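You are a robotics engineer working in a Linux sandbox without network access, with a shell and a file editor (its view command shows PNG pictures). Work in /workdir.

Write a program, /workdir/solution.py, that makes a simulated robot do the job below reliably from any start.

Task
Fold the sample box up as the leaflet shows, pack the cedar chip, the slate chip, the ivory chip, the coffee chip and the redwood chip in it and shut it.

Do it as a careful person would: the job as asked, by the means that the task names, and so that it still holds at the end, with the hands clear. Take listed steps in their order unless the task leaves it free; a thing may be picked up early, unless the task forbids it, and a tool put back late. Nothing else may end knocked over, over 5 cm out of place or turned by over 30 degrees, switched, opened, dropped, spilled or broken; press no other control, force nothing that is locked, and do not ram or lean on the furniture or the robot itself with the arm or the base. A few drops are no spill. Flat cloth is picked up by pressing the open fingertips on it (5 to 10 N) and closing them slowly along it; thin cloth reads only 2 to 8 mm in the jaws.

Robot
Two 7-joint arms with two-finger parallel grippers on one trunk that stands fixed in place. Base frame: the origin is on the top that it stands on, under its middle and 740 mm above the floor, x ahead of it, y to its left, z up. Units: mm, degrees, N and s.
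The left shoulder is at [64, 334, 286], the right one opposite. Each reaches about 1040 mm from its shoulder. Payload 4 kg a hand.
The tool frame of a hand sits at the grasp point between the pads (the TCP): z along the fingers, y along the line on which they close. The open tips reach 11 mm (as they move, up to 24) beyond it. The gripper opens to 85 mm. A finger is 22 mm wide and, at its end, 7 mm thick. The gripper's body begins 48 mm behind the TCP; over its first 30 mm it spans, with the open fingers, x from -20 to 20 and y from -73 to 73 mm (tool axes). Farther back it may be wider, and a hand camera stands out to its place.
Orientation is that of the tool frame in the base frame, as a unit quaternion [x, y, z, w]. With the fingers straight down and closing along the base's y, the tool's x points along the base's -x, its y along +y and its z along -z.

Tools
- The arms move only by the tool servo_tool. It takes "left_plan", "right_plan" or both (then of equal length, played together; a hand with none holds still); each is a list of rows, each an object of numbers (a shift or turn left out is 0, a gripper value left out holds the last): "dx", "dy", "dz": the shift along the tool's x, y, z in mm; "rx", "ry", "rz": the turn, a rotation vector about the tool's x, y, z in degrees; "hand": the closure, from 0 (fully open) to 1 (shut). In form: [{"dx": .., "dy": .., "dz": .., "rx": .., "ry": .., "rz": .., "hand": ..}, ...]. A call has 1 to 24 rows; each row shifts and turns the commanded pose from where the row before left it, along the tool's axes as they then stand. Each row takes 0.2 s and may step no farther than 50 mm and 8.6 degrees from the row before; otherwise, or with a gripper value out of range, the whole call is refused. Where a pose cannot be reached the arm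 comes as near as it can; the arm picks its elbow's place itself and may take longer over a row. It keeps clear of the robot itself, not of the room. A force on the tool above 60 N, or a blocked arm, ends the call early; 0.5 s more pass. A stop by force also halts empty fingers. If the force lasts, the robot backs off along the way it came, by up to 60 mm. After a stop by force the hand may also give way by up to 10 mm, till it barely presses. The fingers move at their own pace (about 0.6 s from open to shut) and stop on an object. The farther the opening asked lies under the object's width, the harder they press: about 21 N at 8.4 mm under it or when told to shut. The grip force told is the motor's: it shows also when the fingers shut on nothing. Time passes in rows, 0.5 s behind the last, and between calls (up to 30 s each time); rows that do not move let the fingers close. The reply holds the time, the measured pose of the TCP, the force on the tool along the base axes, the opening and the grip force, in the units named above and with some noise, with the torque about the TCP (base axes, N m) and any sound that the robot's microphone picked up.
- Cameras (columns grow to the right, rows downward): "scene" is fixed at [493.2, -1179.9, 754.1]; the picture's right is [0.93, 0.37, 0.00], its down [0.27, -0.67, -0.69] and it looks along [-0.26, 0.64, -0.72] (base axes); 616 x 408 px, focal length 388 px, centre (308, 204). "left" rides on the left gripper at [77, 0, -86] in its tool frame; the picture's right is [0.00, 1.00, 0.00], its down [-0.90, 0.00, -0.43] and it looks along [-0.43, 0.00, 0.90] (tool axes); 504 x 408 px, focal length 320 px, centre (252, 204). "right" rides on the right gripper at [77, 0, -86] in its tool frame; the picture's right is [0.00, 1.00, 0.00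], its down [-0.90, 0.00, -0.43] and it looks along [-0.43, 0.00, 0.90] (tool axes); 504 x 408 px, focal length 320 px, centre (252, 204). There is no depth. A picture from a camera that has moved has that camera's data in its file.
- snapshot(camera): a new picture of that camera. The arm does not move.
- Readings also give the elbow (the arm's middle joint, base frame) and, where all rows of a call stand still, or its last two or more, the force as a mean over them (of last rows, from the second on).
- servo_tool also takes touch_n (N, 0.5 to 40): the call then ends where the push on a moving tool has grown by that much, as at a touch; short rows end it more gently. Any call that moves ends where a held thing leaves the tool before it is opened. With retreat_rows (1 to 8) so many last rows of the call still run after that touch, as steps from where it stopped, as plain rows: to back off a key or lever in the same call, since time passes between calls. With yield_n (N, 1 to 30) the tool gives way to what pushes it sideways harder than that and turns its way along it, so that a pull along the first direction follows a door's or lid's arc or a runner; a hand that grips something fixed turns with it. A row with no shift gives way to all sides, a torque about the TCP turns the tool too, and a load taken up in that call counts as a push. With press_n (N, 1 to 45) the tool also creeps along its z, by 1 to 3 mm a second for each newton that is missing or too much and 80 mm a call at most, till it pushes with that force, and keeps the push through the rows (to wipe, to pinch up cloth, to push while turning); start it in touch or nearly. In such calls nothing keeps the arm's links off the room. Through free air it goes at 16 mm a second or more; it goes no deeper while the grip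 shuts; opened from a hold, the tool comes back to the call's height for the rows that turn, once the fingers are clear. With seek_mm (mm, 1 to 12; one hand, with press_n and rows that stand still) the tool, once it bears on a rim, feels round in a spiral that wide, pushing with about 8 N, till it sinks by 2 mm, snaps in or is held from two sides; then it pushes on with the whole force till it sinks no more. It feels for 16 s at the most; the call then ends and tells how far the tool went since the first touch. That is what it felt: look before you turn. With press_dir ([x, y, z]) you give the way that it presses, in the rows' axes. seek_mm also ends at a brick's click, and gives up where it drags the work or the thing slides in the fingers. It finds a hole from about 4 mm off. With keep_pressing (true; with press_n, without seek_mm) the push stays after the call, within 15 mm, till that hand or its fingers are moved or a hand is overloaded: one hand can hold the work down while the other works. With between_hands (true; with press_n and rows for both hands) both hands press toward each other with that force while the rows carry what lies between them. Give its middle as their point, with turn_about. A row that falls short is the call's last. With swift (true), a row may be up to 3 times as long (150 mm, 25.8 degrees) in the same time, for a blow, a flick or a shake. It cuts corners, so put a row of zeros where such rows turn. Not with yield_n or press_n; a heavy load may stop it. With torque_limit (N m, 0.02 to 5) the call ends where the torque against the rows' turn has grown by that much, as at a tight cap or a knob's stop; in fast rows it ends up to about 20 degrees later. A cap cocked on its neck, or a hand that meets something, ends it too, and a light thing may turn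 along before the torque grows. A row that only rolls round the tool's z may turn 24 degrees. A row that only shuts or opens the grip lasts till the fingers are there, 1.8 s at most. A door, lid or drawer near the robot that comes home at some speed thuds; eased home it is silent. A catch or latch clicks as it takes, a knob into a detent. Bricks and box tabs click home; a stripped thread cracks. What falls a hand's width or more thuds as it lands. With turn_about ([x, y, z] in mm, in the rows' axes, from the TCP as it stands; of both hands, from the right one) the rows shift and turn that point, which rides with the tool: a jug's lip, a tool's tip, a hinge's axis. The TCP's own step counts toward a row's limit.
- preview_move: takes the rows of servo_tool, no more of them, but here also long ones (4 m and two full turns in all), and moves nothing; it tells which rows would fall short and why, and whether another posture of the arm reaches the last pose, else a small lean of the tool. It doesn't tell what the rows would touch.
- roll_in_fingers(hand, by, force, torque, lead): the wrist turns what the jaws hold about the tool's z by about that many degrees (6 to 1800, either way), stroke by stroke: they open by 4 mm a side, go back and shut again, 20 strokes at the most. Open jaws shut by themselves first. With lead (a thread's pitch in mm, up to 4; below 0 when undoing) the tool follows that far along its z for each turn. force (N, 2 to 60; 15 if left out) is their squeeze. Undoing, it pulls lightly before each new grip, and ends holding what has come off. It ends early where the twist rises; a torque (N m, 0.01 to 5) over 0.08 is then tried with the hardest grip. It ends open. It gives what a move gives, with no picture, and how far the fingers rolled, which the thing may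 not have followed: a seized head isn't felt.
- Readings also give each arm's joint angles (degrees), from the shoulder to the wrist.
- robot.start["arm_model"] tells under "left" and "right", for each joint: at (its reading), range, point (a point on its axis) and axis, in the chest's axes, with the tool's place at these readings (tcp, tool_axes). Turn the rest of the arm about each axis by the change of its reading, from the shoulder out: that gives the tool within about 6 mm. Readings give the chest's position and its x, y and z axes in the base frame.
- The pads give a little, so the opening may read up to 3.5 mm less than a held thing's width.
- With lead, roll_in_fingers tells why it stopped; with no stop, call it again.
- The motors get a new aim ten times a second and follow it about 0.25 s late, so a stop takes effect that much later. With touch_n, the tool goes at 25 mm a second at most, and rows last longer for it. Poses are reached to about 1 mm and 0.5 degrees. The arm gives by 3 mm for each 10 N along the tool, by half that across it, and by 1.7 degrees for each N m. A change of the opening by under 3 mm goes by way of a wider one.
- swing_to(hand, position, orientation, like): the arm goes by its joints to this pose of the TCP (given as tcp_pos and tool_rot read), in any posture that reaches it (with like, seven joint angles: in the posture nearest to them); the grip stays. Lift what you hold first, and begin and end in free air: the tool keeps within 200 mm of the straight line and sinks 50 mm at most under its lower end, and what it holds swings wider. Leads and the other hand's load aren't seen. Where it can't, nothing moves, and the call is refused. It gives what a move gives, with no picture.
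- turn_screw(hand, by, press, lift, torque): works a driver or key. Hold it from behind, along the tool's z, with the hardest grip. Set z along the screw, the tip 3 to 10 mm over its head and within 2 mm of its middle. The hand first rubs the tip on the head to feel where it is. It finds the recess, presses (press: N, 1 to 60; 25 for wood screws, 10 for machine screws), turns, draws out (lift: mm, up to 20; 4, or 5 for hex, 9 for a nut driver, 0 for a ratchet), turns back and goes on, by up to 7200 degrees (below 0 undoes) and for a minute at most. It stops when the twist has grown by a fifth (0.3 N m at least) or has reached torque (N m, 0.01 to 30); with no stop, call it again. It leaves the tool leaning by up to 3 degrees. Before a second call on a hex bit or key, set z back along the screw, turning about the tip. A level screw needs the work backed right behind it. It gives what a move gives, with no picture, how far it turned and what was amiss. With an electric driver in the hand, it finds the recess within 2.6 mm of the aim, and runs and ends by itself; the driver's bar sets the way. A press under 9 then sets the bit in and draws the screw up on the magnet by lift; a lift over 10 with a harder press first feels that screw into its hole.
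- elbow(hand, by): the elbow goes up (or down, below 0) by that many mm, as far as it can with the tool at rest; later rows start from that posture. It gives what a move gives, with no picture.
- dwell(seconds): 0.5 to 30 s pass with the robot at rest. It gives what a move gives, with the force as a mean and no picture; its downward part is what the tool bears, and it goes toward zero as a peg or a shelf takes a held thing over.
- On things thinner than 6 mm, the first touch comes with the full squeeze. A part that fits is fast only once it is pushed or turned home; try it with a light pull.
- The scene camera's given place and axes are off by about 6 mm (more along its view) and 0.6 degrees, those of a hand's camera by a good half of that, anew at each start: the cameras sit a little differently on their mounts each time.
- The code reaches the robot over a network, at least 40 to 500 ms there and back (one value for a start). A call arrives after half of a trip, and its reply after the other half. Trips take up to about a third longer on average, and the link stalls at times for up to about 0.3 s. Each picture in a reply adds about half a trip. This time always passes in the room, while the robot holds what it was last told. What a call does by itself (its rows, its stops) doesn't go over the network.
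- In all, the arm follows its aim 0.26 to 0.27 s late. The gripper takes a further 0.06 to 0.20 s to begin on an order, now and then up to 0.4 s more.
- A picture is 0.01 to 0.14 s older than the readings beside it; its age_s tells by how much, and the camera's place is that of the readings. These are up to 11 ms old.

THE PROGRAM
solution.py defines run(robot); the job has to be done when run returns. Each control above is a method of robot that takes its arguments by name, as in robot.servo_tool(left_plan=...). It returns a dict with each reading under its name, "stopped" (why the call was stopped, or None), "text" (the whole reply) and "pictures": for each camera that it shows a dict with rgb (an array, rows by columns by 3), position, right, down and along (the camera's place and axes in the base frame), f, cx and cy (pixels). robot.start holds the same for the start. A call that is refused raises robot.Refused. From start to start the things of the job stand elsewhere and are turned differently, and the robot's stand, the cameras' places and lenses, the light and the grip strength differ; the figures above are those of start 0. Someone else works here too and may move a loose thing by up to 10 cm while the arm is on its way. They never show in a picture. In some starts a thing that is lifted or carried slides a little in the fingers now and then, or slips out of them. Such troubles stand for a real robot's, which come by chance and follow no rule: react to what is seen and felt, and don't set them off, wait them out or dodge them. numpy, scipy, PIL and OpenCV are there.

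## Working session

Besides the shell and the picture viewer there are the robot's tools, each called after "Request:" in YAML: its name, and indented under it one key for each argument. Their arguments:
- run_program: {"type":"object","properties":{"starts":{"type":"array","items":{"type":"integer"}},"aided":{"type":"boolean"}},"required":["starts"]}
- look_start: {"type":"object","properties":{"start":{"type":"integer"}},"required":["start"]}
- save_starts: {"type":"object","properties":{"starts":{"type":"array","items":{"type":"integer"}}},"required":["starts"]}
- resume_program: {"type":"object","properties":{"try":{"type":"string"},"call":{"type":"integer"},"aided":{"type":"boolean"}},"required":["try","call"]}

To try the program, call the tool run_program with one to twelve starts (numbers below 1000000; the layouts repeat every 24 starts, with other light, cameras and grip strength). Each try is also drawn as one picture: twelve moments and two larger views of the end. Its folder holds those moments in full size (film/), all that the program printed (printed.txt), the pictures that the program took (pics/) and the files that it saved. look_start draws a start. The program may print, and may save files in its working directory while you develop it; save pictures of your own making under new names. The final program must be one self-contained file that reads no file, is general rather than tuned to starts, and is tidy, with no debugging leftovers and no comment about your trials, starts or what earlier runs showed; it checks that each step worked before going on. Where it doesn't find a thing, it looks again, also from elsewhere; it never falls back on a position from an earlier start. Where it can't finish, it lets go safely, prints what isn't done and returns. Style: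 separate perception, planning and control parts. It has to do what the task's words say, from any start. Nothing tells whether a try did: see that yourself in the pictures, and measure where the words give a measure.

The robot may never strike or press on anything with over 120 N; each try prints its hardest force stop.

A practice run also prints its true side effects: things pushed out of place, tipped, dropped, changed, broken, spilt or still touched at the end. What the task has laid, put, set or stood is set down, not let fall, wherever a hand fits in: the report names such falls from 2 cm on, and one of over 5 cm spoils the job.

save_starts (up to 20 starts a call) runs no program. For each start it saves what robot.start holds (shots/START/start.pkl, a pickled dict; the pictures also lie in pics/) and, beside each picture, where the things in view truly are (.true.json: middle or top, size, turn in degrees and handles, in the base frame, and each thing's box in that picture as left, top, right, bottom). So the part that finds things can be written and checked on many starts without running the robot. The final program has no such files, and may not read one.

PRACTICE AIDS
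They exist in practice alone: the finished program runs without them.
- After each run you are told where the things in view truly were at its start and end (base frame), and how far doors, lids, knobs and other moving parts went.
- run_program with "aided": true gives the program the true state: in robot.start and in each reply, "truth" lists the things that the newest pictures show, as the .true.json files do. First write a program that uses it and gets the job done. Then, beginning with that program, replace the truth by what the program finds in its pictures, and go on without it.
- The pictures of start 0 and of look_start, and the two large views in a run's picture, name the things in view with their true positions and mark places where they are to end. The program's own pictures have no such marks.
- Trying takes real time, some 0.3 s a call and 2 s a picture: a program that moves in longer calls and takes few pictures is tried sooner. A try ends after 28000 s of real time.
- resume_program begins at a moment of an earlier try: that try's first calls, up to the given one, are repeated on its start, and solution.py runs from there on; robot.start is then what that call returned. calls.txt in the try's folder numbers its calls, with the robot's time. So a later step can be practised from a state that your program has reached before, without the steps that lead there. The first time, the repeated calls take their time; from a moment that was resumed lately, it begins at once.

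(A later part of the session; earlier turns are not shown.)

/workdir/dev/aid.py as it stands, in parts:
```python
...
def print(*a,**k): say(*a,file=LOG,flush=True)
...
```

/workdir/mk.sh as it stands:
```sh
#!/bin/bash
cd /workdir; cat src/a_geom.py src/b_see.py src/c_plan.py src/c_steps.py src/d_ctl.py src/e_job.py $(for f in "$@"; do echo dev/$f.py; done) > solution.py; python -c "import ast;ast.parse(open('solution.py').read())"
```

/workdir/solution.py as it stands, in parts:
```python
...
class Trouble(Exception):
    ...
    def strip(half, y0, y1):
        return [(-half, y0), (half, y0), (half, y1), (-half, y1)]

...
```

View /workdir/pics/a.png

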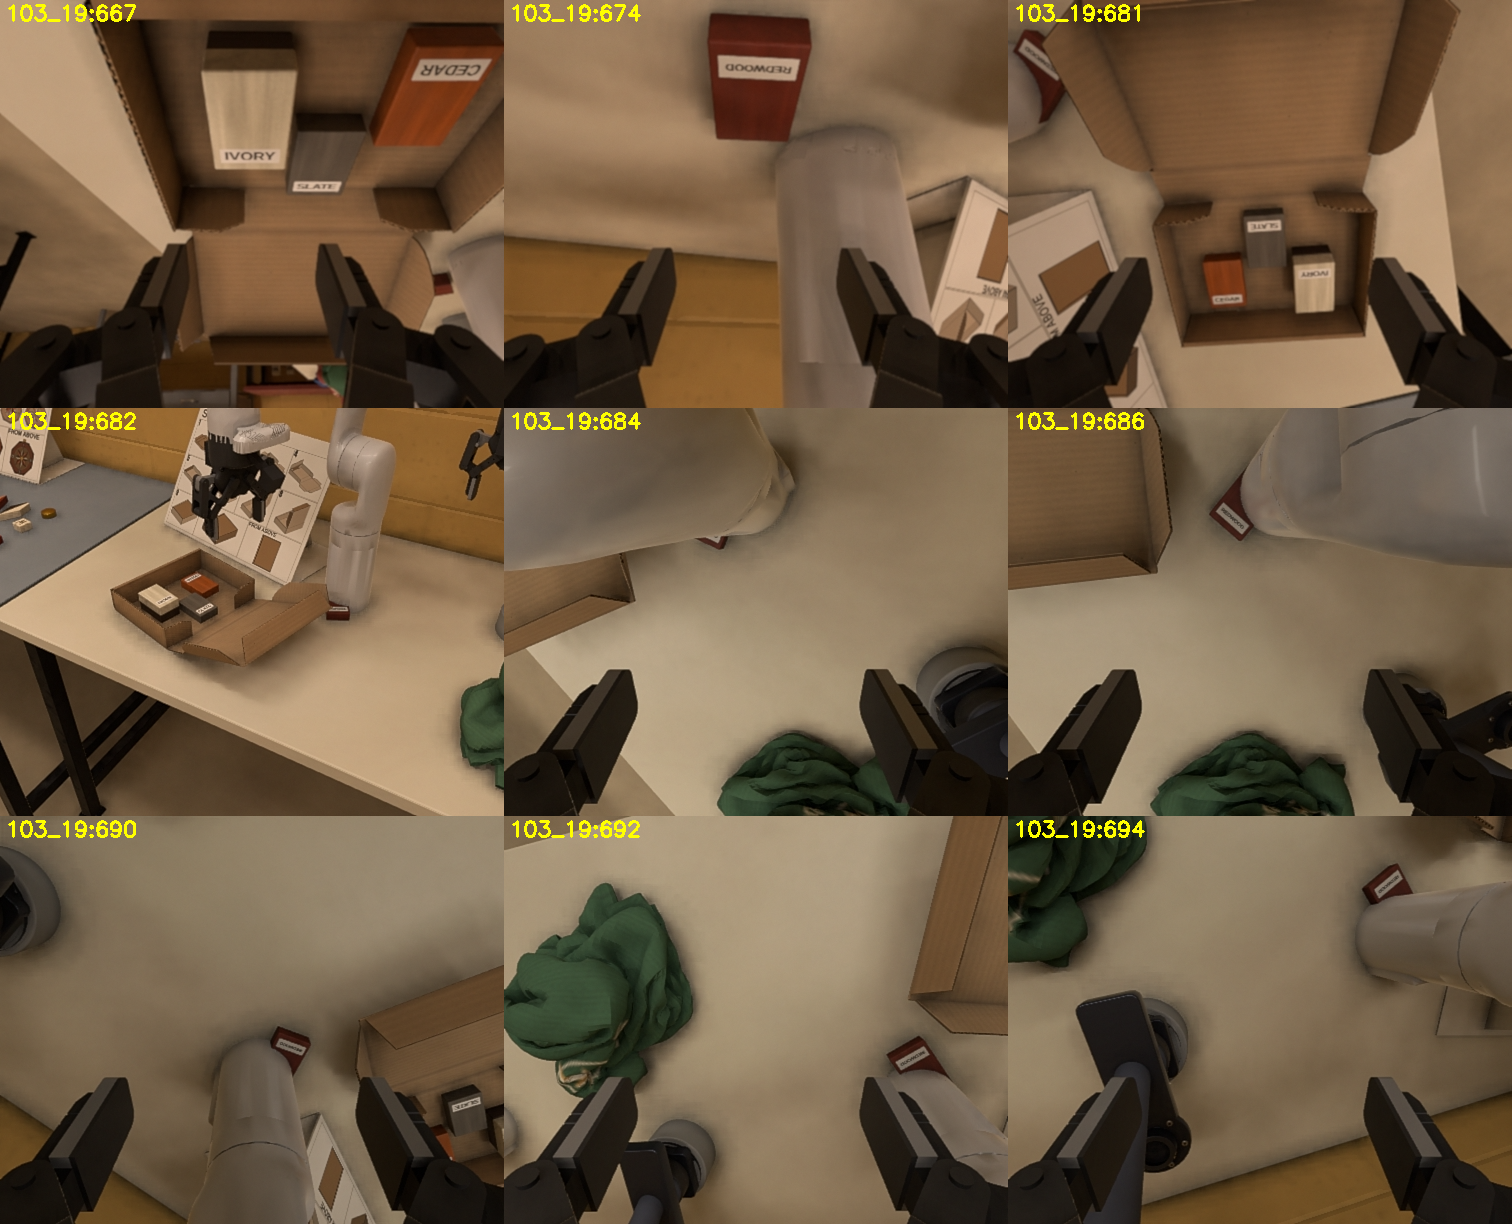

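```bash
cd /workdir && ./mk.sh && python3 - <<'E'
import ast,re,collections
s=open('solution.py').read(); t=ast.parse(s)
names=collections.Counter(re.findall(r'[A-Za-z_]\w*',s))
defs=set()
for n in ast.walk(t):
    if isinstance(n,(ast.FunctionDef,ast.ClassDef)): defs.add(n.name)
    if isinstance(n,ast.Name) and isinstance(n.ctx,ast.Store): defs.add(n.id)
    if isinstance(n,ast.Attribute) and isinstance(n.ctx,ast.Store): defs.add(n.attr)
    if isinstance(n,ast.alias): defs.add((n.asname or n.name))
print('once:',[d for d in defs if names[d]<2])
for f in ast.walk(t):
    if isinstance(f,ast.FunctionDef):
        loads={n.id for n in ast.walk(f) if isinstance(n,ast.Name) and isinstance(n.ctx,ast.Load)}
        st={n.id for n in ast.walk(f) if isinstance(n,ast.Name) and isinstance(n.ctx,ast.Store)}|{a.arg for a in f.args.args}
        u=[x for x in st-loads if x not in('_','self')]
        if u: print(f.name,u)
print([ (i+1,len(l)) for i,l in enumerate(s.split('\n')) if len(l)>125])
for i,l in enumerate(s.split('\n')):
    if 'print(' in l or ('#' in l and '# ---' not in l and '# ===' not in l) or 'open(' in l: print(i+1,l.strip()[:150])
E
head -30 solution.py
```

```text
once: []
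[(424, 126), (537, 131), (693, 127), (706, 129), (709, 127), (794, 136), (820, 128), (831, 127), (899, 126), (1053, 128), (1165, 127), (1172, 133), (1177, 129), (1183, 134), (1197, 129), (1267, 130), (1283, 127), (1379, 127), (1584, 128), (1683, 128), (1709, 128), (1717, 130), (1861, 126), (1912, 129), (1926, 131), (1931, 126), (1989, 127), (2129, 126), (2184, 126)]
20 # Geometry
110 WIDE, NARROW = 21.0, 8.0  # how much wider than a chip the fingers open for it
252 # Perception
840 # Planning
842 # A pose is (position of the TCP, orientation, opening); a body is (centres, radii) of spheres;
843 # a block is (middle, axes, half sizes).
851 GOOD_ENOUGH, BEARABLE = 22.0, 50.0  # costs of a step; they grow with leaning hands and tight clearances
1460 # Each step takes the box's shape: the box as it is folded now, lying at the origin.
1868 # Control
2025 # The job
2030 WALL_SPRUNG = 27.0  # the angle to which a creased end wall springs back when nothing lies on it
2031 LID_DOWN = 38.0  # from this angle on, the lid covers the sides by which the box is slid
2066 print("Looking from elsewhere:", trouble)
2282 print("Planning anew:", moved)
2343 print("While backing off:", trouble)
2372 print("A chip was not taken off the card:", trouble)
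2497 print(f"Trying the {panel} again:", trouble)
2656 print("Trying a chip again:", trouble)
2730 print(f"Not done: {', '.join(stages)} ({trouble!r}).")
"""Folds the sample box, packs the five chips and shuts the lid.

Parts: geometry (the blank's net), perception, planning, control, and the job itself.
Lengths are in mm, angles in degrees, forces in N.
"""
import contextlib
import copy
import itertools
import re

import cv2
import numpy as np
from scipy import ndimage, sparse
from scipy.sparse.csgraph import dijkstra
from scipy.spatial import ConvexHull, KDTree
from scipy.spatial.distance import cdist
from scipy.spatial.transform import Rotation

# ======================================================================================
# Geometry
# ======================================================================================

UP = np.array([0.0, 0.0, 1.0])
FLIPS = (1, -1)


class Trouble(Exception):
    """A step could not be planned or did not work."""
```

```bash
cd /workdir && cp solution.py /tmp/solution_104.py && rm -rf /tmp/src_104 && cp -r src /tmp/src_104 && python3 -c "import ast;ast.parse(open('solution.py').read())" && tail -12 solution.py
```

```text
def run(robot):
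    job = Job(robot)
    stages = job.stages()
    try:
        for name in list(stages):
            stages[name]()
            del stages[name]
    except Exception as trouble:
        print(f"Not done: {', '.join(stages)} ({trouble!r}).")
    job.back_off()
```

Request:
run_program:
  starts: [1031,1032,1033,1034,1035,1037,1038,1039,1040,1041,1042,1043]
  aided: false

```text
start 1031: the program ran to its end; ended at 1486 s after 664 calls; force stops 0; side effects: none; picture: runs/104_start1031/film.png
truly, at the start (base frame, mm): sample box middle [165.0, -532.0, 2.0], turned -146.0 degrees; cedar chip middle [316.0, -271.0, 10.0], turned 145.0 degrees; sample box inside top [166.0, -534.0, 3.0], turned -146.0 degrees; slate chip middle [286.0, -63.0, 10.0], turned -147.0 degrees; ivory chip middle [206.0, -120.0, 10.0], turned 173.0 degrees; coffee chip middle [26.0, -193.0, 10.0], turned 176.0 degrees; redwood chip middle [198.0, -242.0, 10.0], turned -101.0 degrees; sample box left lid wing middle [392.0, -643.0, 2.0], turned to 0.0 degrees (shut 90.0, open 0.0); sample box left back ear middle [339.0, -547.0, 2.0], turned to 0.0 degrees (shut 90.0, open 0.0); sample box left side middle [277.0, -456.0, 2.0], turned to 0.0 degrees (shut 90.0, open 0.0); sample box lid middle [287.0, -711.0, 2.0], turned to -0.0 degrees (shut 90.0, open 0.0); green t-shirt middle [192.0, 104.0, 41.0], its own corners (two of the hem, then the upper outer ends) [[328.0, 60.0, 2.0], [192.0, 86.0, 1.0], [278.0, 181.0, 3.0], [262.0, 25.0, 1.0]], the middle of its top edge [52.0, 113.0, 9.0], 13% lying open; sample box back wall middle [227.0, -624.0, 2.0], turned to -0.0 degrees (shut 90.0, open 0.0); sample box lid flap middle [344.0, -794.0, 2.0], turned to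 0.0 degrees (shut 90.0, open 0.0); sample box left front ear middle [213.0, -363.0, 2.0], turned to -0.0 degrees (shut 90.0, open 0.0)
truly, at the end (base frame, mm): sample box inside top [301.0, -261.0, 3.0], turned -66.0 degrees; sample box lid middle [303.0, -260.0, 48.0], turned to 90.9 degrees (shut 90.0, open 0.0); sample box wall top middle [223.0, -296.0, 50.0], turned to 81.7 degrees (shut 90.0, open 0.0); sample box lid flap middle [231.0, -292.0, 26.0], turned to 92.8 degrees (shut 90.0, open 0.0); sample box inner wall middle [227.0, -294.0, 27.0], turned to 97.4 degrees (shut 90.0, open 0.0); sample box front wall middle [220.0, -297.0, 26.0], turned to 89.5 degrees (shut 90.0, open 0.0); sample box back wall middle [378.0, -226.0, 26.0], turned to 90.5 degrees (shut 90.0, open 0.0); sample box left side middle [254.0, -160.0, 26.0], turned to 89.8 degrees (shut 90.0, open 0.0); sample box right lid wing middle [345.0, -359.0, 29.0], turned to 87.8 degrees (shut 90.0, open 0.0); sample box right side middle [345.0, -363.0, 26.0], turned to 89.9 degrees (shut 90.0, open 0.0); leaflet middle [-149.0, -550.0, 133.0], turned 81.0 degrees; brass center boss middle [32.0, -1100.0, 10.0], turned -90.0 degrees; west letter tile middle [117.0, -1100.0, 10.0], turned -100.0 degrees; cream compass point middle [74.0, -1180.0, 10.0], turned -98.0 degrees; green t-shirt middle [192.0, 104.0, 41.0], its own corners (two of the hem, then the upper outer ends) [[328.0, 60.0, 2.0], [192.0, 86.0, 1.0], [278.0, 181.0, 3.0], [262.0, 25.0, 1.0]], the middle of its top edge [52.0, 113.0, 9.0], 13% lying open; north letter tile middle [207.0, -1100.0, 10.0], turned 102.0 degrees
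truly, parts that move: sample box left lid wing turns from 90 (shut) to 0 (open) degrees: 0 at the start, 0 to 104.2 on the way, 87.8 at the end; sample box left back ear turns from 90 (shut) to 0 (open) degrees: 0 at the start, -61.6 to 146.6 on the way, 90 at the end; sample box left side turns from 90 (shut) to 0 (open) degrees: 0 at the start, 0 to 155.5 on the way, 89.8 at the end; sample box lid turns from 90 (shut) to 0 (open) degrees: -0 at the start, -2.3 to 90.9 on the way, 90.9 at the end; sample box back wall turns from 90 (shut) to 0 (open) degrees: -0 at the start, -2.2 to 90.5 on the way, 90.5 at the end; sample box lid flap turns from 90 (shut) to 0 (open) degrees: 0 at the start, 0 to 155.6 on the way, 92.8 at the end; sample box left front ear turns from 90 (shut) to 0 (open) degrees: -0 at the start, -61.6 to 145.6 on the way, 89.6 at the end; sample box front wall turns from 90 (shut) to 0 (open) degrees: -0 at the start, -0 to 90.4 on the way, 89.5 at the end
Looking from elsewhere: the right hand cannot get out of the way
Looking from elsewhere: the right hand cannot get out of the way
Looking from elsewhere: the right hand cannot get out of the way

start 1032: the program ran to its end; ended at 1778 s after 739 calls; force stops 0; side effects: none; picture: runs/104_start1032/film.png
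truly, at the start (base frame, mm): sample box middle [282.0, -526.0, 2.0], turned -162.0 degrees; cedar chip middle [75.0, -124.0, 10.0], turned 112.0 degrees; sample box inside top [282.0, -528.0, 3.0], turned -162.0 degrees; slate chip middle [378.0, -194.0, 10.0], turned -7.0 degrees; ivory chip middle [256.0, -277.0, 10.0], turned -79.0 degrees; coffee chip middle [243.0, -176.0, 10.0], turned 18.0 degrees; redwood chip middle [136.0, -235.0, 10.0], turned 88.0 degrees; green t-shirt middle [242.0, 54.0, 41.0], its own corners (two of the hem, then the upper outer ends) [[378.0, 10.0, 2.0], [242.0, 36.0, 1.0], [328.0, 131.0, 3.0], [312.0, -25.0, 1.0]], the middle of its top edge [102.0, 63.0, 9.0], 13% lying open; sample box left side middle [411.0, -485.0, 2.0], turned to 0.0 degrees (shut 90.0, open 0.0); sample box left back ear middle [444.0, -590.0, 2.0], turned to 0.0 degrees (shut 90.0, open 0.0); sample box left front ear middle [376.0, -378.0, 2.0], turned to -0.0 degrees (shut 90.0, open 0.0); sample box left lid wing middle [468.0, -697.0, 2.0], turned to 0.0 degrees (shut 90.0, open 0.0); sample box back wall middle [316.0, -632.0, 2.0], turned to -0.0 degrees (shut 90.0, open 0.0); sample box front wall middle [248.0, -421.0, 2.0], turned to -0.0 degrees (shut 90.0, open 0.0); sample box wall top middle [239.0, -395.0, 2.0], turned to -0.0 degrees (shut 90.0, open 0.0); sample box lid middle [348.0, -732.0, 2.0], turned to -0.0 degrees (shut 90.0, open 0.0)
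truly, at the end (base frame, mm): sample box inside top [340.0, -228.0, 3.0], turned -43.0 degrees; sample box lid middle [342.0, -226.0, 49.0], turned to 89.7 degrees (shut 90.0, open 0.0); sample box wall top middle [282.0, -291.0, 50.0], turned to 81.7 degrees (shut 90.0, open 0.0); sample box lid flap middle [288.0, -285.0, 29.0], turned to 94.9 degrees (shut 90.0, open 0.0); sample box inner wall middle [285.0, -288.0, 27.0], turned to 97.3 degrees (shut 90.0, open 0.0); sample box front wall middle [280.0, -293.0, 26.0], turned to 89.5 degrees (shut 90.0, open 0.0); sample box back wall middle [398.0, -166.0, 26.0], turned to 90.5 degrees (shut 90.0, open 0.0); sample box left side middle [257.0, -154.0, 26.0], turned to 89.7 degrees (shut 90.0, open 0.0); sample box right lid wing middle [419.0, -302.0, 31.0], turned to 87.7 degrees (shut 90.0, open 0.0); sample box right side middle [421.0, -306.0, 26.0], turned to 89.5 degrees (shut 90.0, open 0.0); green t-shirt middle [242.0, 54.0, 41.0], its own corners (two of the hem, then the upper outer ends) [[378.0, 10.0, 2.0], [242.0, 36.0, 1.0], [328.0, 131.0, 3.0], [312.0, -25.0, 1.0]], the middle of its top edge [102.0, 63.0, 9.0], 13% lying open
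truly, parts that move: sample box left side turns from 90 (shut) to 0 (open) degrees: 0 at the start, 0 to 150.2 on the way, 89.7 at the end; sample box left back ear turns from 90 (shut) to 0 (open) degrees: 0 at the start, -42.9 to 154.7 on the way, 90.5 at the end; sample box left front ear turns from 90 (shut) to 0 (open) degrees: -0 at the start, -42.9 to 142.6 on the way, 89.6 at the end; sample box left lid wing turns from 90 (shut) to 0 (open) degrees: 0 at the start, 0 to 104.3 on the way, 87.8 at the end; sample box back wall turns from 90 (shut) to 0 (open) degrees: -0 at the start, -2.4 to 90.5 on the way, 90.5 at the end; sample box front wall turns from 90 (shut) to 0 (open) degrees: -0 at the start, -0 to 90.6 on the way, 89.5 at the end; sample box wall top turns from 90 (shut) to 0 (open) degrees: -0 at the start, -0 to 97.6 on the way, 81.7 at the end; sample box lid turns from 90 (shut) to 0 (open) degrees: -0 at the start, -1.1 to 89.7 on the way, 89.7 at the end
Looking from elsewhere: the right hand cannot get out of the way
Looking from elsewhere: the move of the left hand ended early: out of reach
Trying a chip again: a finger came down on something beside the chip

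start 1033: the program ran to its end; ended at 1825 s after 807 calls; force stops 0; side effects: none; picture: runs/104_start1033/film.png
truly, at the start (base frame, mm): sample box middle [275.0, -756.0, 2.0], turned 161.0 degrees; cedar chip middle [368.0, -376.0, 10.0], turned -52.0 degrees; sample box inside top [274.0, -758.0, 3.0], turned 161.0 degrees; slate chip middle [316.0, -260.0, 10.0], turned 137.0 degrees; ivory chip middle [189.0, -441.0, 10.0], turned -157.0 degrees; coffee chip middle [156.0, -239.0, 10.0], turned 83.0 degrees; redwood chip middle [153.0, -333.0, 10.0], turned -178.0 degrees; leaflet middle [-64.0, -649.0, 133.0], turned 72.0 degrees; sample box right back ear middle [110.0, -815.0, 2.0], turned to 0.0 degrees (shut 90.0, open 0.0); sample box right lid wing middle [84.0, -922.0, 2.0], turned to 0.0 degrees (shut 90.0, open 0.0); sample box right side middle [147.0, -711.0, 2.0], turned to 0.0 degrees (shut 90.0, open 0.0); sample box back wall middle [238.0, -861.0, 2.0], turned to 0.0 degrees (shut 90.0, open 0.0); sample box lid middle [203.0, -960.0, 2.0], turned to 0.0 degrees (shut 90.0, open 0.0); sample box right front ear middle [184.0, -605.0, 2.0], turned to 0.0 degrees (shut 90.0, open 0.0); sample box lid flap middle [170.0, -1056.0, 2.0], turned to -0.0 degrees (shut 90.0, open 0.0); sample box front wall middle [311.0, -652.0, 2.0], turned to -0.0 degrees (shut 90.0, open 0.0)
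truly, at the end (base frame, mm): sample box middle [313.0, -410.0, 2.0], turned -59.0 degrees; cedar chip middle [325.0, -465.0, 13.0], turned -57.0 degrees; sample box inside top [315.0, -409.0, 3.0], turned -59.0 degrees; slate chip middle [345.0, -390.0, 13.0], turned -60.0 degrees; ivory chip middle [276.0, -370.0, 13.0], turned 121.0 degrees; coffee chip middle [280.0, -370.0, 32.0], turned -59.0 degrees; redwood chip middle [323.0, -468.0, 32.0], turned -60.0 degrees; sample box lid middle [317.0, -408.0, 48.0], turned to 90.3 degrees (shut 90.0, open 0.0); sample box wall top middle [242.0, -454.0, 50.0], turned to 80.3 degrees (shut 90.0, open 0.0); sample box lid flap middle [250.0, -449.0, 28.0], turned to 95.7 degrees (shut 90.0, open 0.0); sample box inner wall middle [245.0, -452.0, 27.0], turned to 98.7 degrees (shut 90.0, open 0.0); sample box front wall middle [239.0, -456.0, 26.0], turned to 89.5 degrees (shut 90.0, open 0.0); sample box left lid wing middle [259.0, -317.0, 30.0], turned to 87.7 degrees (shut 90.0, open 0.0); sample box right lid wing middle [371.0, -501.0, 30.0], turned to 87.8 degrees (shut 90.0, open 0.0); sample box back wall middle [387.0, -365.0, 26.0], turned to 90.5 degrees (shut 90.0, open 0.0); sample box left side middle [255.0, -315.0, 26.0], turned to 89.5 degrees (shut 90.0, open 0.0)
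truly, parts that move: sample box right back ear turns from 90 (shut) to 0 (open) degrees: 0 at the start, -50.2 to 146.9 on the way, 89.5 at the end; sample box right lid wing turns from 90 (shut) to 0 (open) degrees: 0 at the start, 0 to 109.2 on the way, 87.8 at the end; sample box right side turns from 90 (shut) to 0 (open) degrees: 0 at the start, 0 to 152.2 on the way, 89.9 at the end; sample box back wall turns from 90 (shut) to 0 (open) degrees: 0 at the start, -2.5 to 90.5 on the way, 90.5 at the end; sample box lid turns from 90 (shut) to 0 (open) degrees: 0 at the start, -2.3 to 90.3 on the way, 90.3 at the end; sample box right front ear turns from 90 (shut) to 0 (open) degrees: 0 at the start, -50.3 to 148.9 on the way, 89.6 at the end; sample box lid flap turns from 90 (shut) to 0 (open) degrees: -0 at the start, -0 to 160.5 on the way, 95.7 at the end; sample box front wall turns from 90 (shut) to 0 (open) degrees: -0 at the start, -0 to 89.8 on the way, 89.5 at the end
Looking from elsewhere: the right hand cannot get out of the way
Looking from elsewhere: the right hand cannot get out of the way
Trying a chip again: the chip is not to be seen where it was
Trying a chip again: the fingers did not get the chip
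Trying a chip again: the move of the left hand ended early: out of reach

start 1034: the program ran to its end; ended at 1565 s after 699 calls; force stops 0; side effects: none; picture: runs/104_start1034/film.png
truly, at the start (base frame, mm): sample box middle [285.0, -547.0, 2.0], turned -179.0 degrees; cedar chip middle [235.0, -258.0, 10.0], turned -21.0 degrees; sample box inside top [285.0, -548.0, 3.0], turned -179.0 degrees; slate chip middle [335.0, -249.0, 10.0], turned -178.0 degrees; ivory chip middle [273.0, -144.0, 10.0], turned 155.0 degrees; coffee chip middle [152.0, -151.0, 10.0], turned -4.0 degrees; redwood chip middle [144.0, -254.0, 10.0], turned -98.0 degrees; sample box left front ear middle [418.0, -431.0, 2.0], turned to -0.0 degrees (shut 90.0, open 0.0); sample box left side middle [420.0, -544.0, 2.0], turned to 0.0 degrees (shut 90.0, open 0.0); green t-shirt middle [242.0, 54.0, 41.0], its own corners (two of the hem, then the upper outer ends) [[378.0, 10.0, 2.0], [242.0, 35.0, 1.0], [328.0, 131.0, 3.0], [312.0, -25.0, 1.0]], the middle of its top edge [102.0, 63.0, 9.0], 13% lying open; sample box front wall middle [282.0, -436.0, 2.0], turned to -0.0 degrees (shut 90.0, open 0.0); sample box wall top middle [282.0, -408.0, 2.0], turned to -0.0 degrees (shut 90.0, open 0.0); sample box inner wall middle [281.0, -382.0, 2.0], turned to -0.0 degrees (shut 90.0, open 0.0); sample box left back ear middle [422.0, -654.0, 2.0], turned to 0.0 degrees (shut 90.0, open 0.0); sample box back wall middle [287.0, -657.0, 2.0], turned to -0.0 degrees (shut 90.0, open 0.0); sample box right front ear middle [147.0, -437.0, 2.0], turned to -0.0 degrees (shut 90.0, open 0.0)
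truly, at the end (base frame, mm): sample box inside top [303.0, -235.0, 3.0], turned -59.0 degrees; sample box lid middle [305.0, -234.0, 49.0], turned to 90.0 degrees (shut 90.0, open 0.0); sample box wall top middle [230.0, -279.0, 50.0], turned to 81.8 degrees (shut 90.0, open 0.0); sample box lid flap middle [237.0, -275.0, 28.0], turned to 95.0 degrees (shut 90.0, open 0.0); sample box inner wall middle [233.0, -277.0, 27.0], turned to 97.3 degrees (shut 90.0, open 0.0); sample box left lid wing middle [247.0, -143.0, 30.0], turned to 87.8 degrees (shut 90.0, open 0.0); sample box front wall middle [227.0, -281.0, 26.0], turned to 89.5 degrees (shut 90.0, open 0.0); sample box back wall middle [375.0, -191.0, 26.0], turned to 90.5 degrees (shut 90.0, open 0.0); sample box left side middle [243.0, -140.0, 26.0], turned to 89.7 degrees (shut 90.0, open 0.0); sample box right lid wing middle [358.0, -327.0, 30.0], turned to 87.8 degrees (shut 90.0, open 0.0); sample box right side middle [359.0, -331.0, 26.0], turned to 89.6 degrees (shut 90.0, open 0.0); leaflet middle [-96.0, -612.0, 133.0], turned 87.0 degrees; green t-shirt middle [242.0, 54.0, 41.0], its own corners (two of the hem, then the upper outer ends) [[378.0, 10.0, 2.0], [242.0, 35.0, 1.0], [328.0, 131.0, 3.0], [312.0, -25.0, 1.0]], the middle of its top edge [102.0, 63.0, 9.0], 13% lying open
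truly, parts that move: sample box left front ear turns from 90 (shut) to 0 (open) degrees: -0 at the start, -34.9 to 142.4 on the way, 89.6 at the end; sample box left side turns from 90 (shut) to 0 (open) degrees: 0 at the start, 0 to 148.3 on the way, 89.7 at the end; sample box front wall turns from 90 (shut) to 0 (open) degrees: -0 at the start, -0 to 90.2 on the way, 89.5 at the end; sample box wall top turns from 90 (shut) to 0 (open) degrees: -0 at the start, -0 to 97.6 on the way, 81.8 at the end; sample box inner wall turns from 90 (shut) to 0 (open) degrees: -0 at the start, -0 to 104.8 on the way, 97.3 at the end; sample box left back ear turns from 90 (shut) to 0 (open) degrees: 0 at the start, -34.8 to 148 on the way, 89.9 at the end; sample box back wall turns from 90 (shut) to 0 (open) degrees: -0 at the start, -2.4 to 90.5 on the way, 90.5 at the end; sample box right front ear turns from 90 (shut) to 0 (open) degrees: -0 at the start, -47.8 to 143.6 on the way, 89.6 at the end
Looking from elsewhere: the right hand cannot get out of the way
Trying the right side again: the finger slipped off the edge
Trying a chip again: the chip is not to be seen where it was

start 1035: the program ran to its end; ended at 1418 s after 631 calls; force stops 0; side effects: none; picture: runs/104_start1035/film.png
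truly, at the start (base frame, mm): sample box middle [289.0, -526.0, 2.0], turned -165.0 degrees; cedar chip middle [304.0, -269.0, 10.0], turned 113.0 degrees; sample box inside top [290.0, -528.0, 3.0], turned -165.0 degrees; slate chip middle [390.0, -124.0, 10.0], turned 46.0 degrees; ivory chip middle [224.0, -144.0, 10.0], turned 160.0 degrees; coffee chip middle [31.0, -172.0, 10.0], turned 56.0 degrees; redwood chip middle [185.0, -259.0, 10.0], turned 61.0 degrees; sample box left back ear middle [448.0, -599.0, 2.0], turned to 0.0 degrees (shut 90.0, open 0.0); sample box left lid wing middle [466.0, -707.0, 2.0], turned to 0.0 degrees (shut 90.0, open 0.0); sample box back wall middle [317.0, -633.0, 2.0], turned to -0.0 degrees (shut 90.0, open 0.0); sample box lid middle [344.0, -735.0, 2.0], turned to -0.0 degrees (shut 90.0, open 0.0); sample box left side middle [420.0, -492.0, 2.0], turned to 0.0 degrees (shut 90.0, open 0.0); sample box lid flap middle [369.0, -833.0, 2.0], turned to 0.0 degrees (shut 90.0, open 0.0); sample box right lid wing middle [223.0, -770.0, 2.0], turned to 0.0 degrees (shut 90.0, open 0.0); sample box right back ear middle [186.0, -667.0, 2.0], turned to 0.0 degrees (shut 90.0, open 0.0); sample box left front ear middle [392.0, -383.0, 2.0], turned to -0.0 degrees (shut 90.0, open 0.0)
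truly, at the end (base frame, mm): sample box middle [273.0, -436.0, 2.0], turned -66.0 degrees; sample box inside top [274.0, -436.0, 3.0], turned -66.0 degrees; slate chip middle [308.0, -423.0, 13.0], turned -66.0 degrees; ivory chip middle [240.0, -392.0, 32.0], turned 113.0 degrees; sample box left lid wing middle [231.0, -337.0, 29.0], turned to 87.8 degrees (shut 90.0, open 0.0); sample box left side middle [228.0, -334.0, 26.0], turned to 89.8 degrees (shut 90.0, open 0.0); sample box lid middle [277.0, -435.0, 48.0], turned to 90.7 degrees (shut 90.0, open 0.0); sample box wall top middle [196.0, -470.0, 50.0], turned to 80.3 degrees (shut 90.0, open 0.0); sample box left back ear middle [315.0, -325.0, 26.0], turned to 90.0 degrees (shut 90.0, open 0.0); sample box lid flap middle [204.0, -466.0, 26.0], turned to 94.5 degrees (shut 90.0, open 0.0); sample box inner wall middle [200.0, -468.0, 27.0], turned to 98.7 degrees (shut 90.0, open 0.0); sample box front wall middle [193.0, -471.0, 26.0], turned to 89.5 degrees (shut 90.0, open 0.0); sample box back wall middle [352.0, -402.0, 26.0], turned to 90.5 degrees (shut 90.0, open 0.0); sample box right lid wing middle [318.0, -534.0, 29.0], turned to 87.8 degrees (shut 90.0, open 0.0); sample box right side middle [318.0, -538.0, 26.0], turned to 89.8 degrees (shut 90.0, open 0.0); leaflet middle [-40.0, -663.0, 133.0], turned 89.0 degrees
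truly, parts that move: sample box left back ear turns from 90 (shut) to 0 (open) degrees: 0 at the start, -49.9 to 147.5 on the way, 90 at the end; sample box left lid wing turns from 90 (shut) to 0 (open) degrees: 0 at the start, 0 to 93.9 on the way, 87.8 at the end; sample box back wall turns from 90 (shut) to 0 (open) degrees: -0 at the start, -2.4 to 90.5 on the way, 90.5 at the end; sample box lid turns from 90 (shut) to 0 (open) degrees: -0 at the start, -2.3 to 90.7 on the way, 90.7 at the end; sample box left side turns from 90 (shut) to 0 (open) degrees: 0 at the start, 0 to 152.1 on the way, 89.8 at the end; sample box lid flap turns from 90 (shut) to 0 (open) degrees: 0 at the start, 0 to 158.4 on the way, 94.5 at the end; sample box right lid wing turns from 90 (shut) to 0 (open) degrees: 0 at the start, 0 to 112 on the way, 87.8 at the end; sample box right back ear turns from 90 (shut) to 0 (open) degrees: 0 at the start, -46.1 to 145.4 on the way, 89.5 at the end

start 1037: the program ran to its end; ended at 2168 s after 762 calls; force stops 0; side effects: none; picture: runs/104_start1037/film.png
truly, at the start (base frame, mm): sample box middle [239.0, -503.0, 2.0], turned 173.0 degrees; cedar chip middle [328.0, -184.0, 10.0], turned 175.0 degrees; sample box inside top [239.0, -505.0, 3.0], turned 173.0 degrees; slate chip middle [313.0, -76.0, 10.0], turned -138.0 degrees; ivory chip middle [167.0, -237.0, 10.0], turned -156.0 degrees; coffee chip middle [74.0, -126.0, 10.0], turned 117.0 degrees; redwood chip middle [181.0, -86.0, 10.0], turned -46.0 degrees; sample box left back ear middle [361.0, -628.0, 2.0], turned to 0.0 degrees (shut 90.0, open 0.0); sample box left side middle [374.0, -519.0, 2.0], turned to 0.0 degrees (shut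 90.0, open 0.0); sample box left lid wing middle [339.0, -736.0, 2.0], turned to 0.0 degrees (shut 90.0, open 0.0); sample box back wall middle [227.0, -613.0, 2.0], turned to -0.0 degrees (shut 90.0, open 0.0); sample box left front ear middle [387.0, -407.0, 2.0], turned to -0.0 degrees (shut 90.0, open 0.0); sample box lid middle [214.0, -718.0, 2.0], turned to 0.0 degrees (shut 90.0, open 0.0); sample box front wall middle [252.0, -393.0, 2.0], turned to -0.0 degrees (shut 90.0, open 0.0); sample box lid flap middle [203.0, -818.0, 2.0], turned to 0.0 degrees (shut 90.0, open 0.0); sample box wall top middle [255.0, -366.0, 2.0], turned to -0.0 degrees (shut 90.0, open 0.0)
truly, at the end (base frame, mm): sample box inside top [265.0, -258.0, 3.0], turned -86.0 degrees; sample box lid middle [268.0, -258.0, 48.0], turned to 90.6 degrees (shut 90.0, open 0.0); sample box wall top middle [180.0, -265.0, 50.0], turned to 80.4 degrees (shut 90.0, open 0.0); sample box lid flap middle [189.0, -264.0, 27.0], turned to 95.6 degrees (shut 90.0, open 0.0); sample box inner wall middle [184.0, -264.0, 27.0], turned to 98.6 degrees (shut 90.0, open 0.0); sample box front wall middle [177.0, -265.0, 26.0], turned to 89.5 degrees (shut 90.0, open 0.0); sample box left lid wing middle [258.0, -151.0, 29.0], turned to 87.8 degrees (shut 90.0, open 0.0); sample box back wall middle [350.0, -252.0, 26.0], turned to 90.5 degrees (shut 90.0, open 0.0); sample box left side middle [256.0, -147.0, 26.0], turned to 89.7 degrees (shut 90.0, open 0.0); sample box right lid wing middle [273.0, -366.0, 29.0], turned to 87.7 degrees (shut 90.0, open 0.0); sample box right side middle [272.0, -370.0, 26.0], turned to 89.4 degrees (shut 90.0, open 0.0); green t-shirt middle [192.0, 104.0, 41.0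], its own corners (two of the hem, then the upper outer ends) [[328.0, 60.0, 2.0], [192.0, 86.0, 1.0], [278.0, 181.0, 3.0], [262.0, 25.0, 1.0]], the middle of its top edge [52.0, 113.0, 9.0], 13% lying open
truly, parts that move: sample box left back ear turns from 90 (shut) to 0 (open) degrees: 0 at the start, -51.5 to 145.7 on the way, 90 at the end; sample box left side turns from 90 (shut) to 0 (open) degrees: 0 at the start, 0 to 152.5 on the way, 89.7 at the end; sample box left lid wing turns from 90 (shut) to 0 (open) degrees: 0 at the start, 0 to 105 on the way, 87.8 at the end; sample box back wall turns from 90 (shut) to 0 (open) degrees: -0 at the start, -2.5 to 90.5 on the way, 90.5 at the end; sample box left front ear turns from 90 (shut) to 0 (open) degrees: -0 at the start, -51.5 to 141.4 on the way, 89.6 at the end; sample box lid turns from 90 (shut) to 0 (open) degrees: 0 at the start, -1.6 to 90.6 on the way, 90.6 at the end; sample box front wall turns from 90 (shut) to 0 (open) degrees: -0 at the start, -0 to 90.5 on the way, 89.5 at the end; sample box lid flap turns from 90 (shut) to 0 (open) degrees: 0 at the start, 0 to 160.1 on the way, 95.6 at the end
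Looking from elsewhere: the move of the left hand ended early: out of reach
A chip was not taken off the card: the chip is not to be seen where it was

start 1038: the program ran to its end; ended at 1808 s after 687 calls; force stops 0; side effects: none; picture: runs/104_start1038/film.png
truly, at the start (base frame, mm): sample box middle [204.0, -469.0, 2.0], turned 179.0 degrees; cedar chip middle [364.0, -170.0, 10.0], turned 81.0 degrees; sample box inside top [204.0, -471.0, 3.0], turned 179.0 degrees; slate chip middle [360.0, -3.0, 10.0], turned -80.0 degrees; ivory chip middle [244.0, -188.0, 10.0], turned 138.0 degrees; coffee chip middle [167.0, -73.0, 10.0], turned 65.0 degrees; redwood chip middle [103.0, -168.0, 10.0], turned 35.0 degrees; green t-shirt middle [242.0, 154.0, 41.0], its own corners (two of the hem, then the upper outer ends) [[378.0, 110.0, 2.0], [242.0, 135.0, 1.0], [328.0, 231.0, 3.0], [312.0, 75.0, 1.0]], the middle of its top edge [102.0, 163.0, 9.0], 13% lying open; sample box left side middle [340.0, -471.0, 2.0], turned to 0.0 degrees (shut 90.0, open 0.0); sample box left back ear middle [338.0, -581.0, 2.0], turned to 0.0 degrees (shut 90.0, open 0.0); sample box left front ear middle [341.0, -358.0, 2.0], turned to -0.0 degrees (shut 90.0, open 0.0); sample box left lid wing middle [327.0, -690.0, 2.0], turned to 0.0 degrees (shut 90.0, open 0.0); sample box back wall middle [203.0, -580.0, 2.0], turned to -0.0 degrees (shut 90.0, open 0.0); sample box front wall middle [206.0, -358.0, 2.0], turned to -0.0 degrees (shut 90.0, open 0.0); sample box lid middle [201.0, -685.0, 2.0], turned to 0.0 degrees (shut 90.0, open 0.0); sample box inner wall middle [206.0, -304.0, 2.0], turned to -0.0 degrees (shut 90.0, open 0.0)
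truly, at the end (base frame, mm): sample box middle [283.0, -493.0, 2.0], turned -60.0 degrees; sample box inside top [284.0, -492.0, 3.0], turned -60.0 degrees; redwood chip middle [243.0, -456.0, 32.0], turned -60.0 degrees; sample box lid middle [287.0, -491.0, 48.0], turned to 90.3 degrees (shut 90.0, open 0.0); sample box wall top middle [211.0, -535.0, 50.0], turned to 81.6 degrees (shut 90.0, open 0.0); sample box lid flap middle [219.0, -530.0, 28.0], turned to 96.5 degrees (shut 90.0, open 0.0); sample box inner wall middle [214.0, -533.0, 27.0], turned to 97.4 degrees (shut 90.0, open 0.0); sample box front wall middle [208.0, -537.0, 26.0], turned to 89.5 degrees (shut 90.0, open 0.0); sample box back wall middle [357.0, -449.0, 26.0], turned to 90.5 degrees (shut 90.0, open 0.0); sample box left lid wing middle [230.0, -399.0, 30.0], turned to 87.8 degrees (shut 90.0, open 0.0); sample box right lid wing middle [338.0, -585.0, 30.0], turned to 87.8 degrees (shut 90.0, open 0.0); sample box left side middle [227.0, -396.0, 26.0], turned to 89.7 degrees (shut 90.0, open 0.0); sample box right side middle [339.0, -589.0, 26.0], turned to 89.8 degrees (shut 90.0, open 0.0); sample box left back ear middle [312.0, -378.0, 26.0], turned to 90.0 degrees (shut 90.0, open 0.0); green t-shirt middle [242.0, 154.0, 41.0], its own corners (two of the hem, then the upper outer ends) [[378.0, 110.0, 2.0], [242.0, 135.0, 1.0], [328.0, 231.0, 3.0], [312.0, 75.0, 1.0]], the middle of its top edge [102.0, 163.0, 9.0], 13% lying open; leaflet middle [-108.0, -366.0, 133.0], turned 90.0 degrees
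truly, parts that move: sample box left side turns from 90 (shut) to 0 (open) degrees: 0 at the start, 0 to 151.1 on the way, 89.7 at the end; sample box left back ear turns from 90 (shut) to 0 (open) degrees: 0 at the start, -46.2 to 143.6 on the way, 90 at the end; sample box left front ear turns from 90 (shut) to 0 (open) degrees: -0 at the start, -46.3 to 141.4 on the way, 89.6 at the end; sample box left lid wing turns from 90 (shut) to 0 (open) degrees: 0 at the start, 0 to 103.5 on the way, 87.8 at the end; sample box back wall turns from 90 (shut) to 0 (open) degrees: -0 at the start, -2.4 to 90.5 on the way, 90.5 at the end; sample box front wall turns from 90 (shut) to 0 (open) degrees: -0 at the start, -0 to 90.6 on the way, 89.5 at the end; sample box lid turns from 90 (shut) to 0 (open) degrees: 0 at the start, -1.9 to 90.3 on the way, 90.3 at the end; sample box inner wall turns from 90 (shut) to 0 (open) degrees: -0 at the start, -0 to 107.8 on the way, 97.4 at the end
Trying the left side again: the finger slipped off the edge
Trying a chip again: the fingers did not get the chip
Trying a chip again: the chip is not to be seen where it was

start 1039: the program ran to its end; ended at 1511 s after 692 calls; force stops 0; side effects: none; picture: runs/104_start1039/film.png
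truly, at the start (base frame, mm): sample box middle [201.0, -491.0, 2.0], turned 180.0 degrees; cedar chip middle [202.0, -180.0, 10.0], turned -119.0 degrees; sample box inside top [201.0, -492.0, 3.0], turned 180.0 degrees; slate chip middle [118.0, -212.0, 10.0], turned 4.0 degrees; ivory chip middle [308.0, -50.0, 10.0], turned -99.0 degrees; coffee chip middle [327.0, -200.0, 10.0], turned -105.0 degrees; redwood chip middle [114.0, -84.0, 10.0], turned -31.0 degrees; sample box left side middle [337.0, -492.0, 2.0], turned to 0.0 degrees (shut 90.0, open 0.0); sample box left back ear middle [336.0, -602.0, 2.0], turned to 0.0 degrees (shut 90.0, open 0.0); sample box left front ear middle [338.0, -379.0, 2.0], turned to -0.0 degrees (shut 90.0, open 0.0); sample box back wall middle [200.0, -601.0, 2.0], turned to -0.0 degrees (shut 90.0, open 0.0); sample box front wall middle [202.0, -380.0, 2.0], turned to -0.0 degrees (shut 90.0, open 0.0); sample box left lid wing middle [325.0, -711.0, 2.0], turned to 0.0 degrees (shut 90.0, open 0.0); sample box wall top middle [202.0, -353.0, 2.0], turned to -0.0 degrees (shut 90.0, open 0.0); green t-shirt middle [192.0, 104.0, 41.0], its own corners (two of the hem, then the upper outer ends) [[328.0, 60.0, 2.0], [192.0, 86.0, 1.0], [278.0, 181.0, 3.0], [262.0, 25.0, 1.0]], the middle of its top edge [52.0, 113.0, 9.0], 13% lying open; sample box inner wall middle [203.0, -326.0, 2.0], turned to -0.0 degrees (shut 90.0, open 0.0)
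truly, at the end (base frame, mm): sample box inside top [294.0, -243.0, 3.0], turned -61.0 degrees; sample box lid middle [296.0, -241.0, 48.0], turned to 90.4 degrees (shut 90.0, open 0.0); sample box wall top middle [219.0, -284.0, 50.0], turned to 81.9 degrees (shut 90.0, open 0.0); sample box lid flap middle [227.0, -280.0, 27.0], turned to 95.5 degrees (shut 90.0, open 0.0); sample box inner wall middle [223.0, -282.0, 27.0], turned to 97.2 degrees (shut 90.0, open 0.0); sample box front wall middle [216.0, -286.0, 26.0], turned to 89.5 degrees (shut 90.0, open 0.0); sample box left lid wing middle [241.0, -149.0, 30.0], turned to 87.7 degrees (shut 90.0, open 0.0); sample box back wall middle [367.0, -201.0, 26.0], turned to 90.5 degrees (shut 90.0, open 0.0); sample box left side middle [237.0, -146.0, 26.0], turned to 89.4 degrees (shut 90.0, open 0.0); sample box right lid wing middle [346.0, -337.0, 30.0], turned to 87.7 degrees (shut 90.0, open 0.0); sample box right side middle [347.0, -341.0, 26.0], turned to 89.5 degrees (shut 90.0, open 0.0); green t-shirt middle [192.0, 104.0, 41.0], its own corners (two of the hem, then the upper outer ends) [[328.0, 60.0, 2.0], [192.0, 86.0, 1.0], [278.0, 181.0, 3.0], [262.0, 25.0, 1.0]], the middle of its top edge [52.0, 113.0, 9.0], 13% lying open
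truly, parts that move: sample box left side turns from 90 (shut) to 0 (open) degrees: 0 at the start, 0 to 149.6 on the way, 89.4 at the end; sample box left back ear turns from 90 (shut) to 0 (open) degrees: 0 at the start, -40.5 to 154.4 on the way, 90.1 at the end; sample box left front ear turns from 90 (shut) to 0 (open) degrees: -0 at the start, -40.5 to 143.2 on the way, 89.6 at the end; sample box back wall turns from 90 (shut) to 0 (open) degrees: -0 at the start, -2.5 to 90.5 on the way, 90.5 at the end; sample box front wall turns from 90 (shut) to 0 (open) degrees: -0 at the start, -0 to 90.6 on the way, 89.5 at the end; sample box left lid wing turns from 90 (shut) to 0 (open) degrees: 0 at the start, 0 to 98.9 on the way, 87.7 at the end; sample box wall top turns from 90 (shut) to 0 (open) degrees: -0 at the start, -0 to 97.9 on the way, 81.9 at the end; sample box inner wall turns from 90 (shut) to 0 (open) degrees: -0 at the start, -0 to 108.1 on the way, 97.2 at the end
Trying the left side again: the finger slipped off the edge

start 1040: the program ran to its end; ended at 1733 s after 727 calls; force stops 0; side effects: none; picture: runs/104_start1040/film.png
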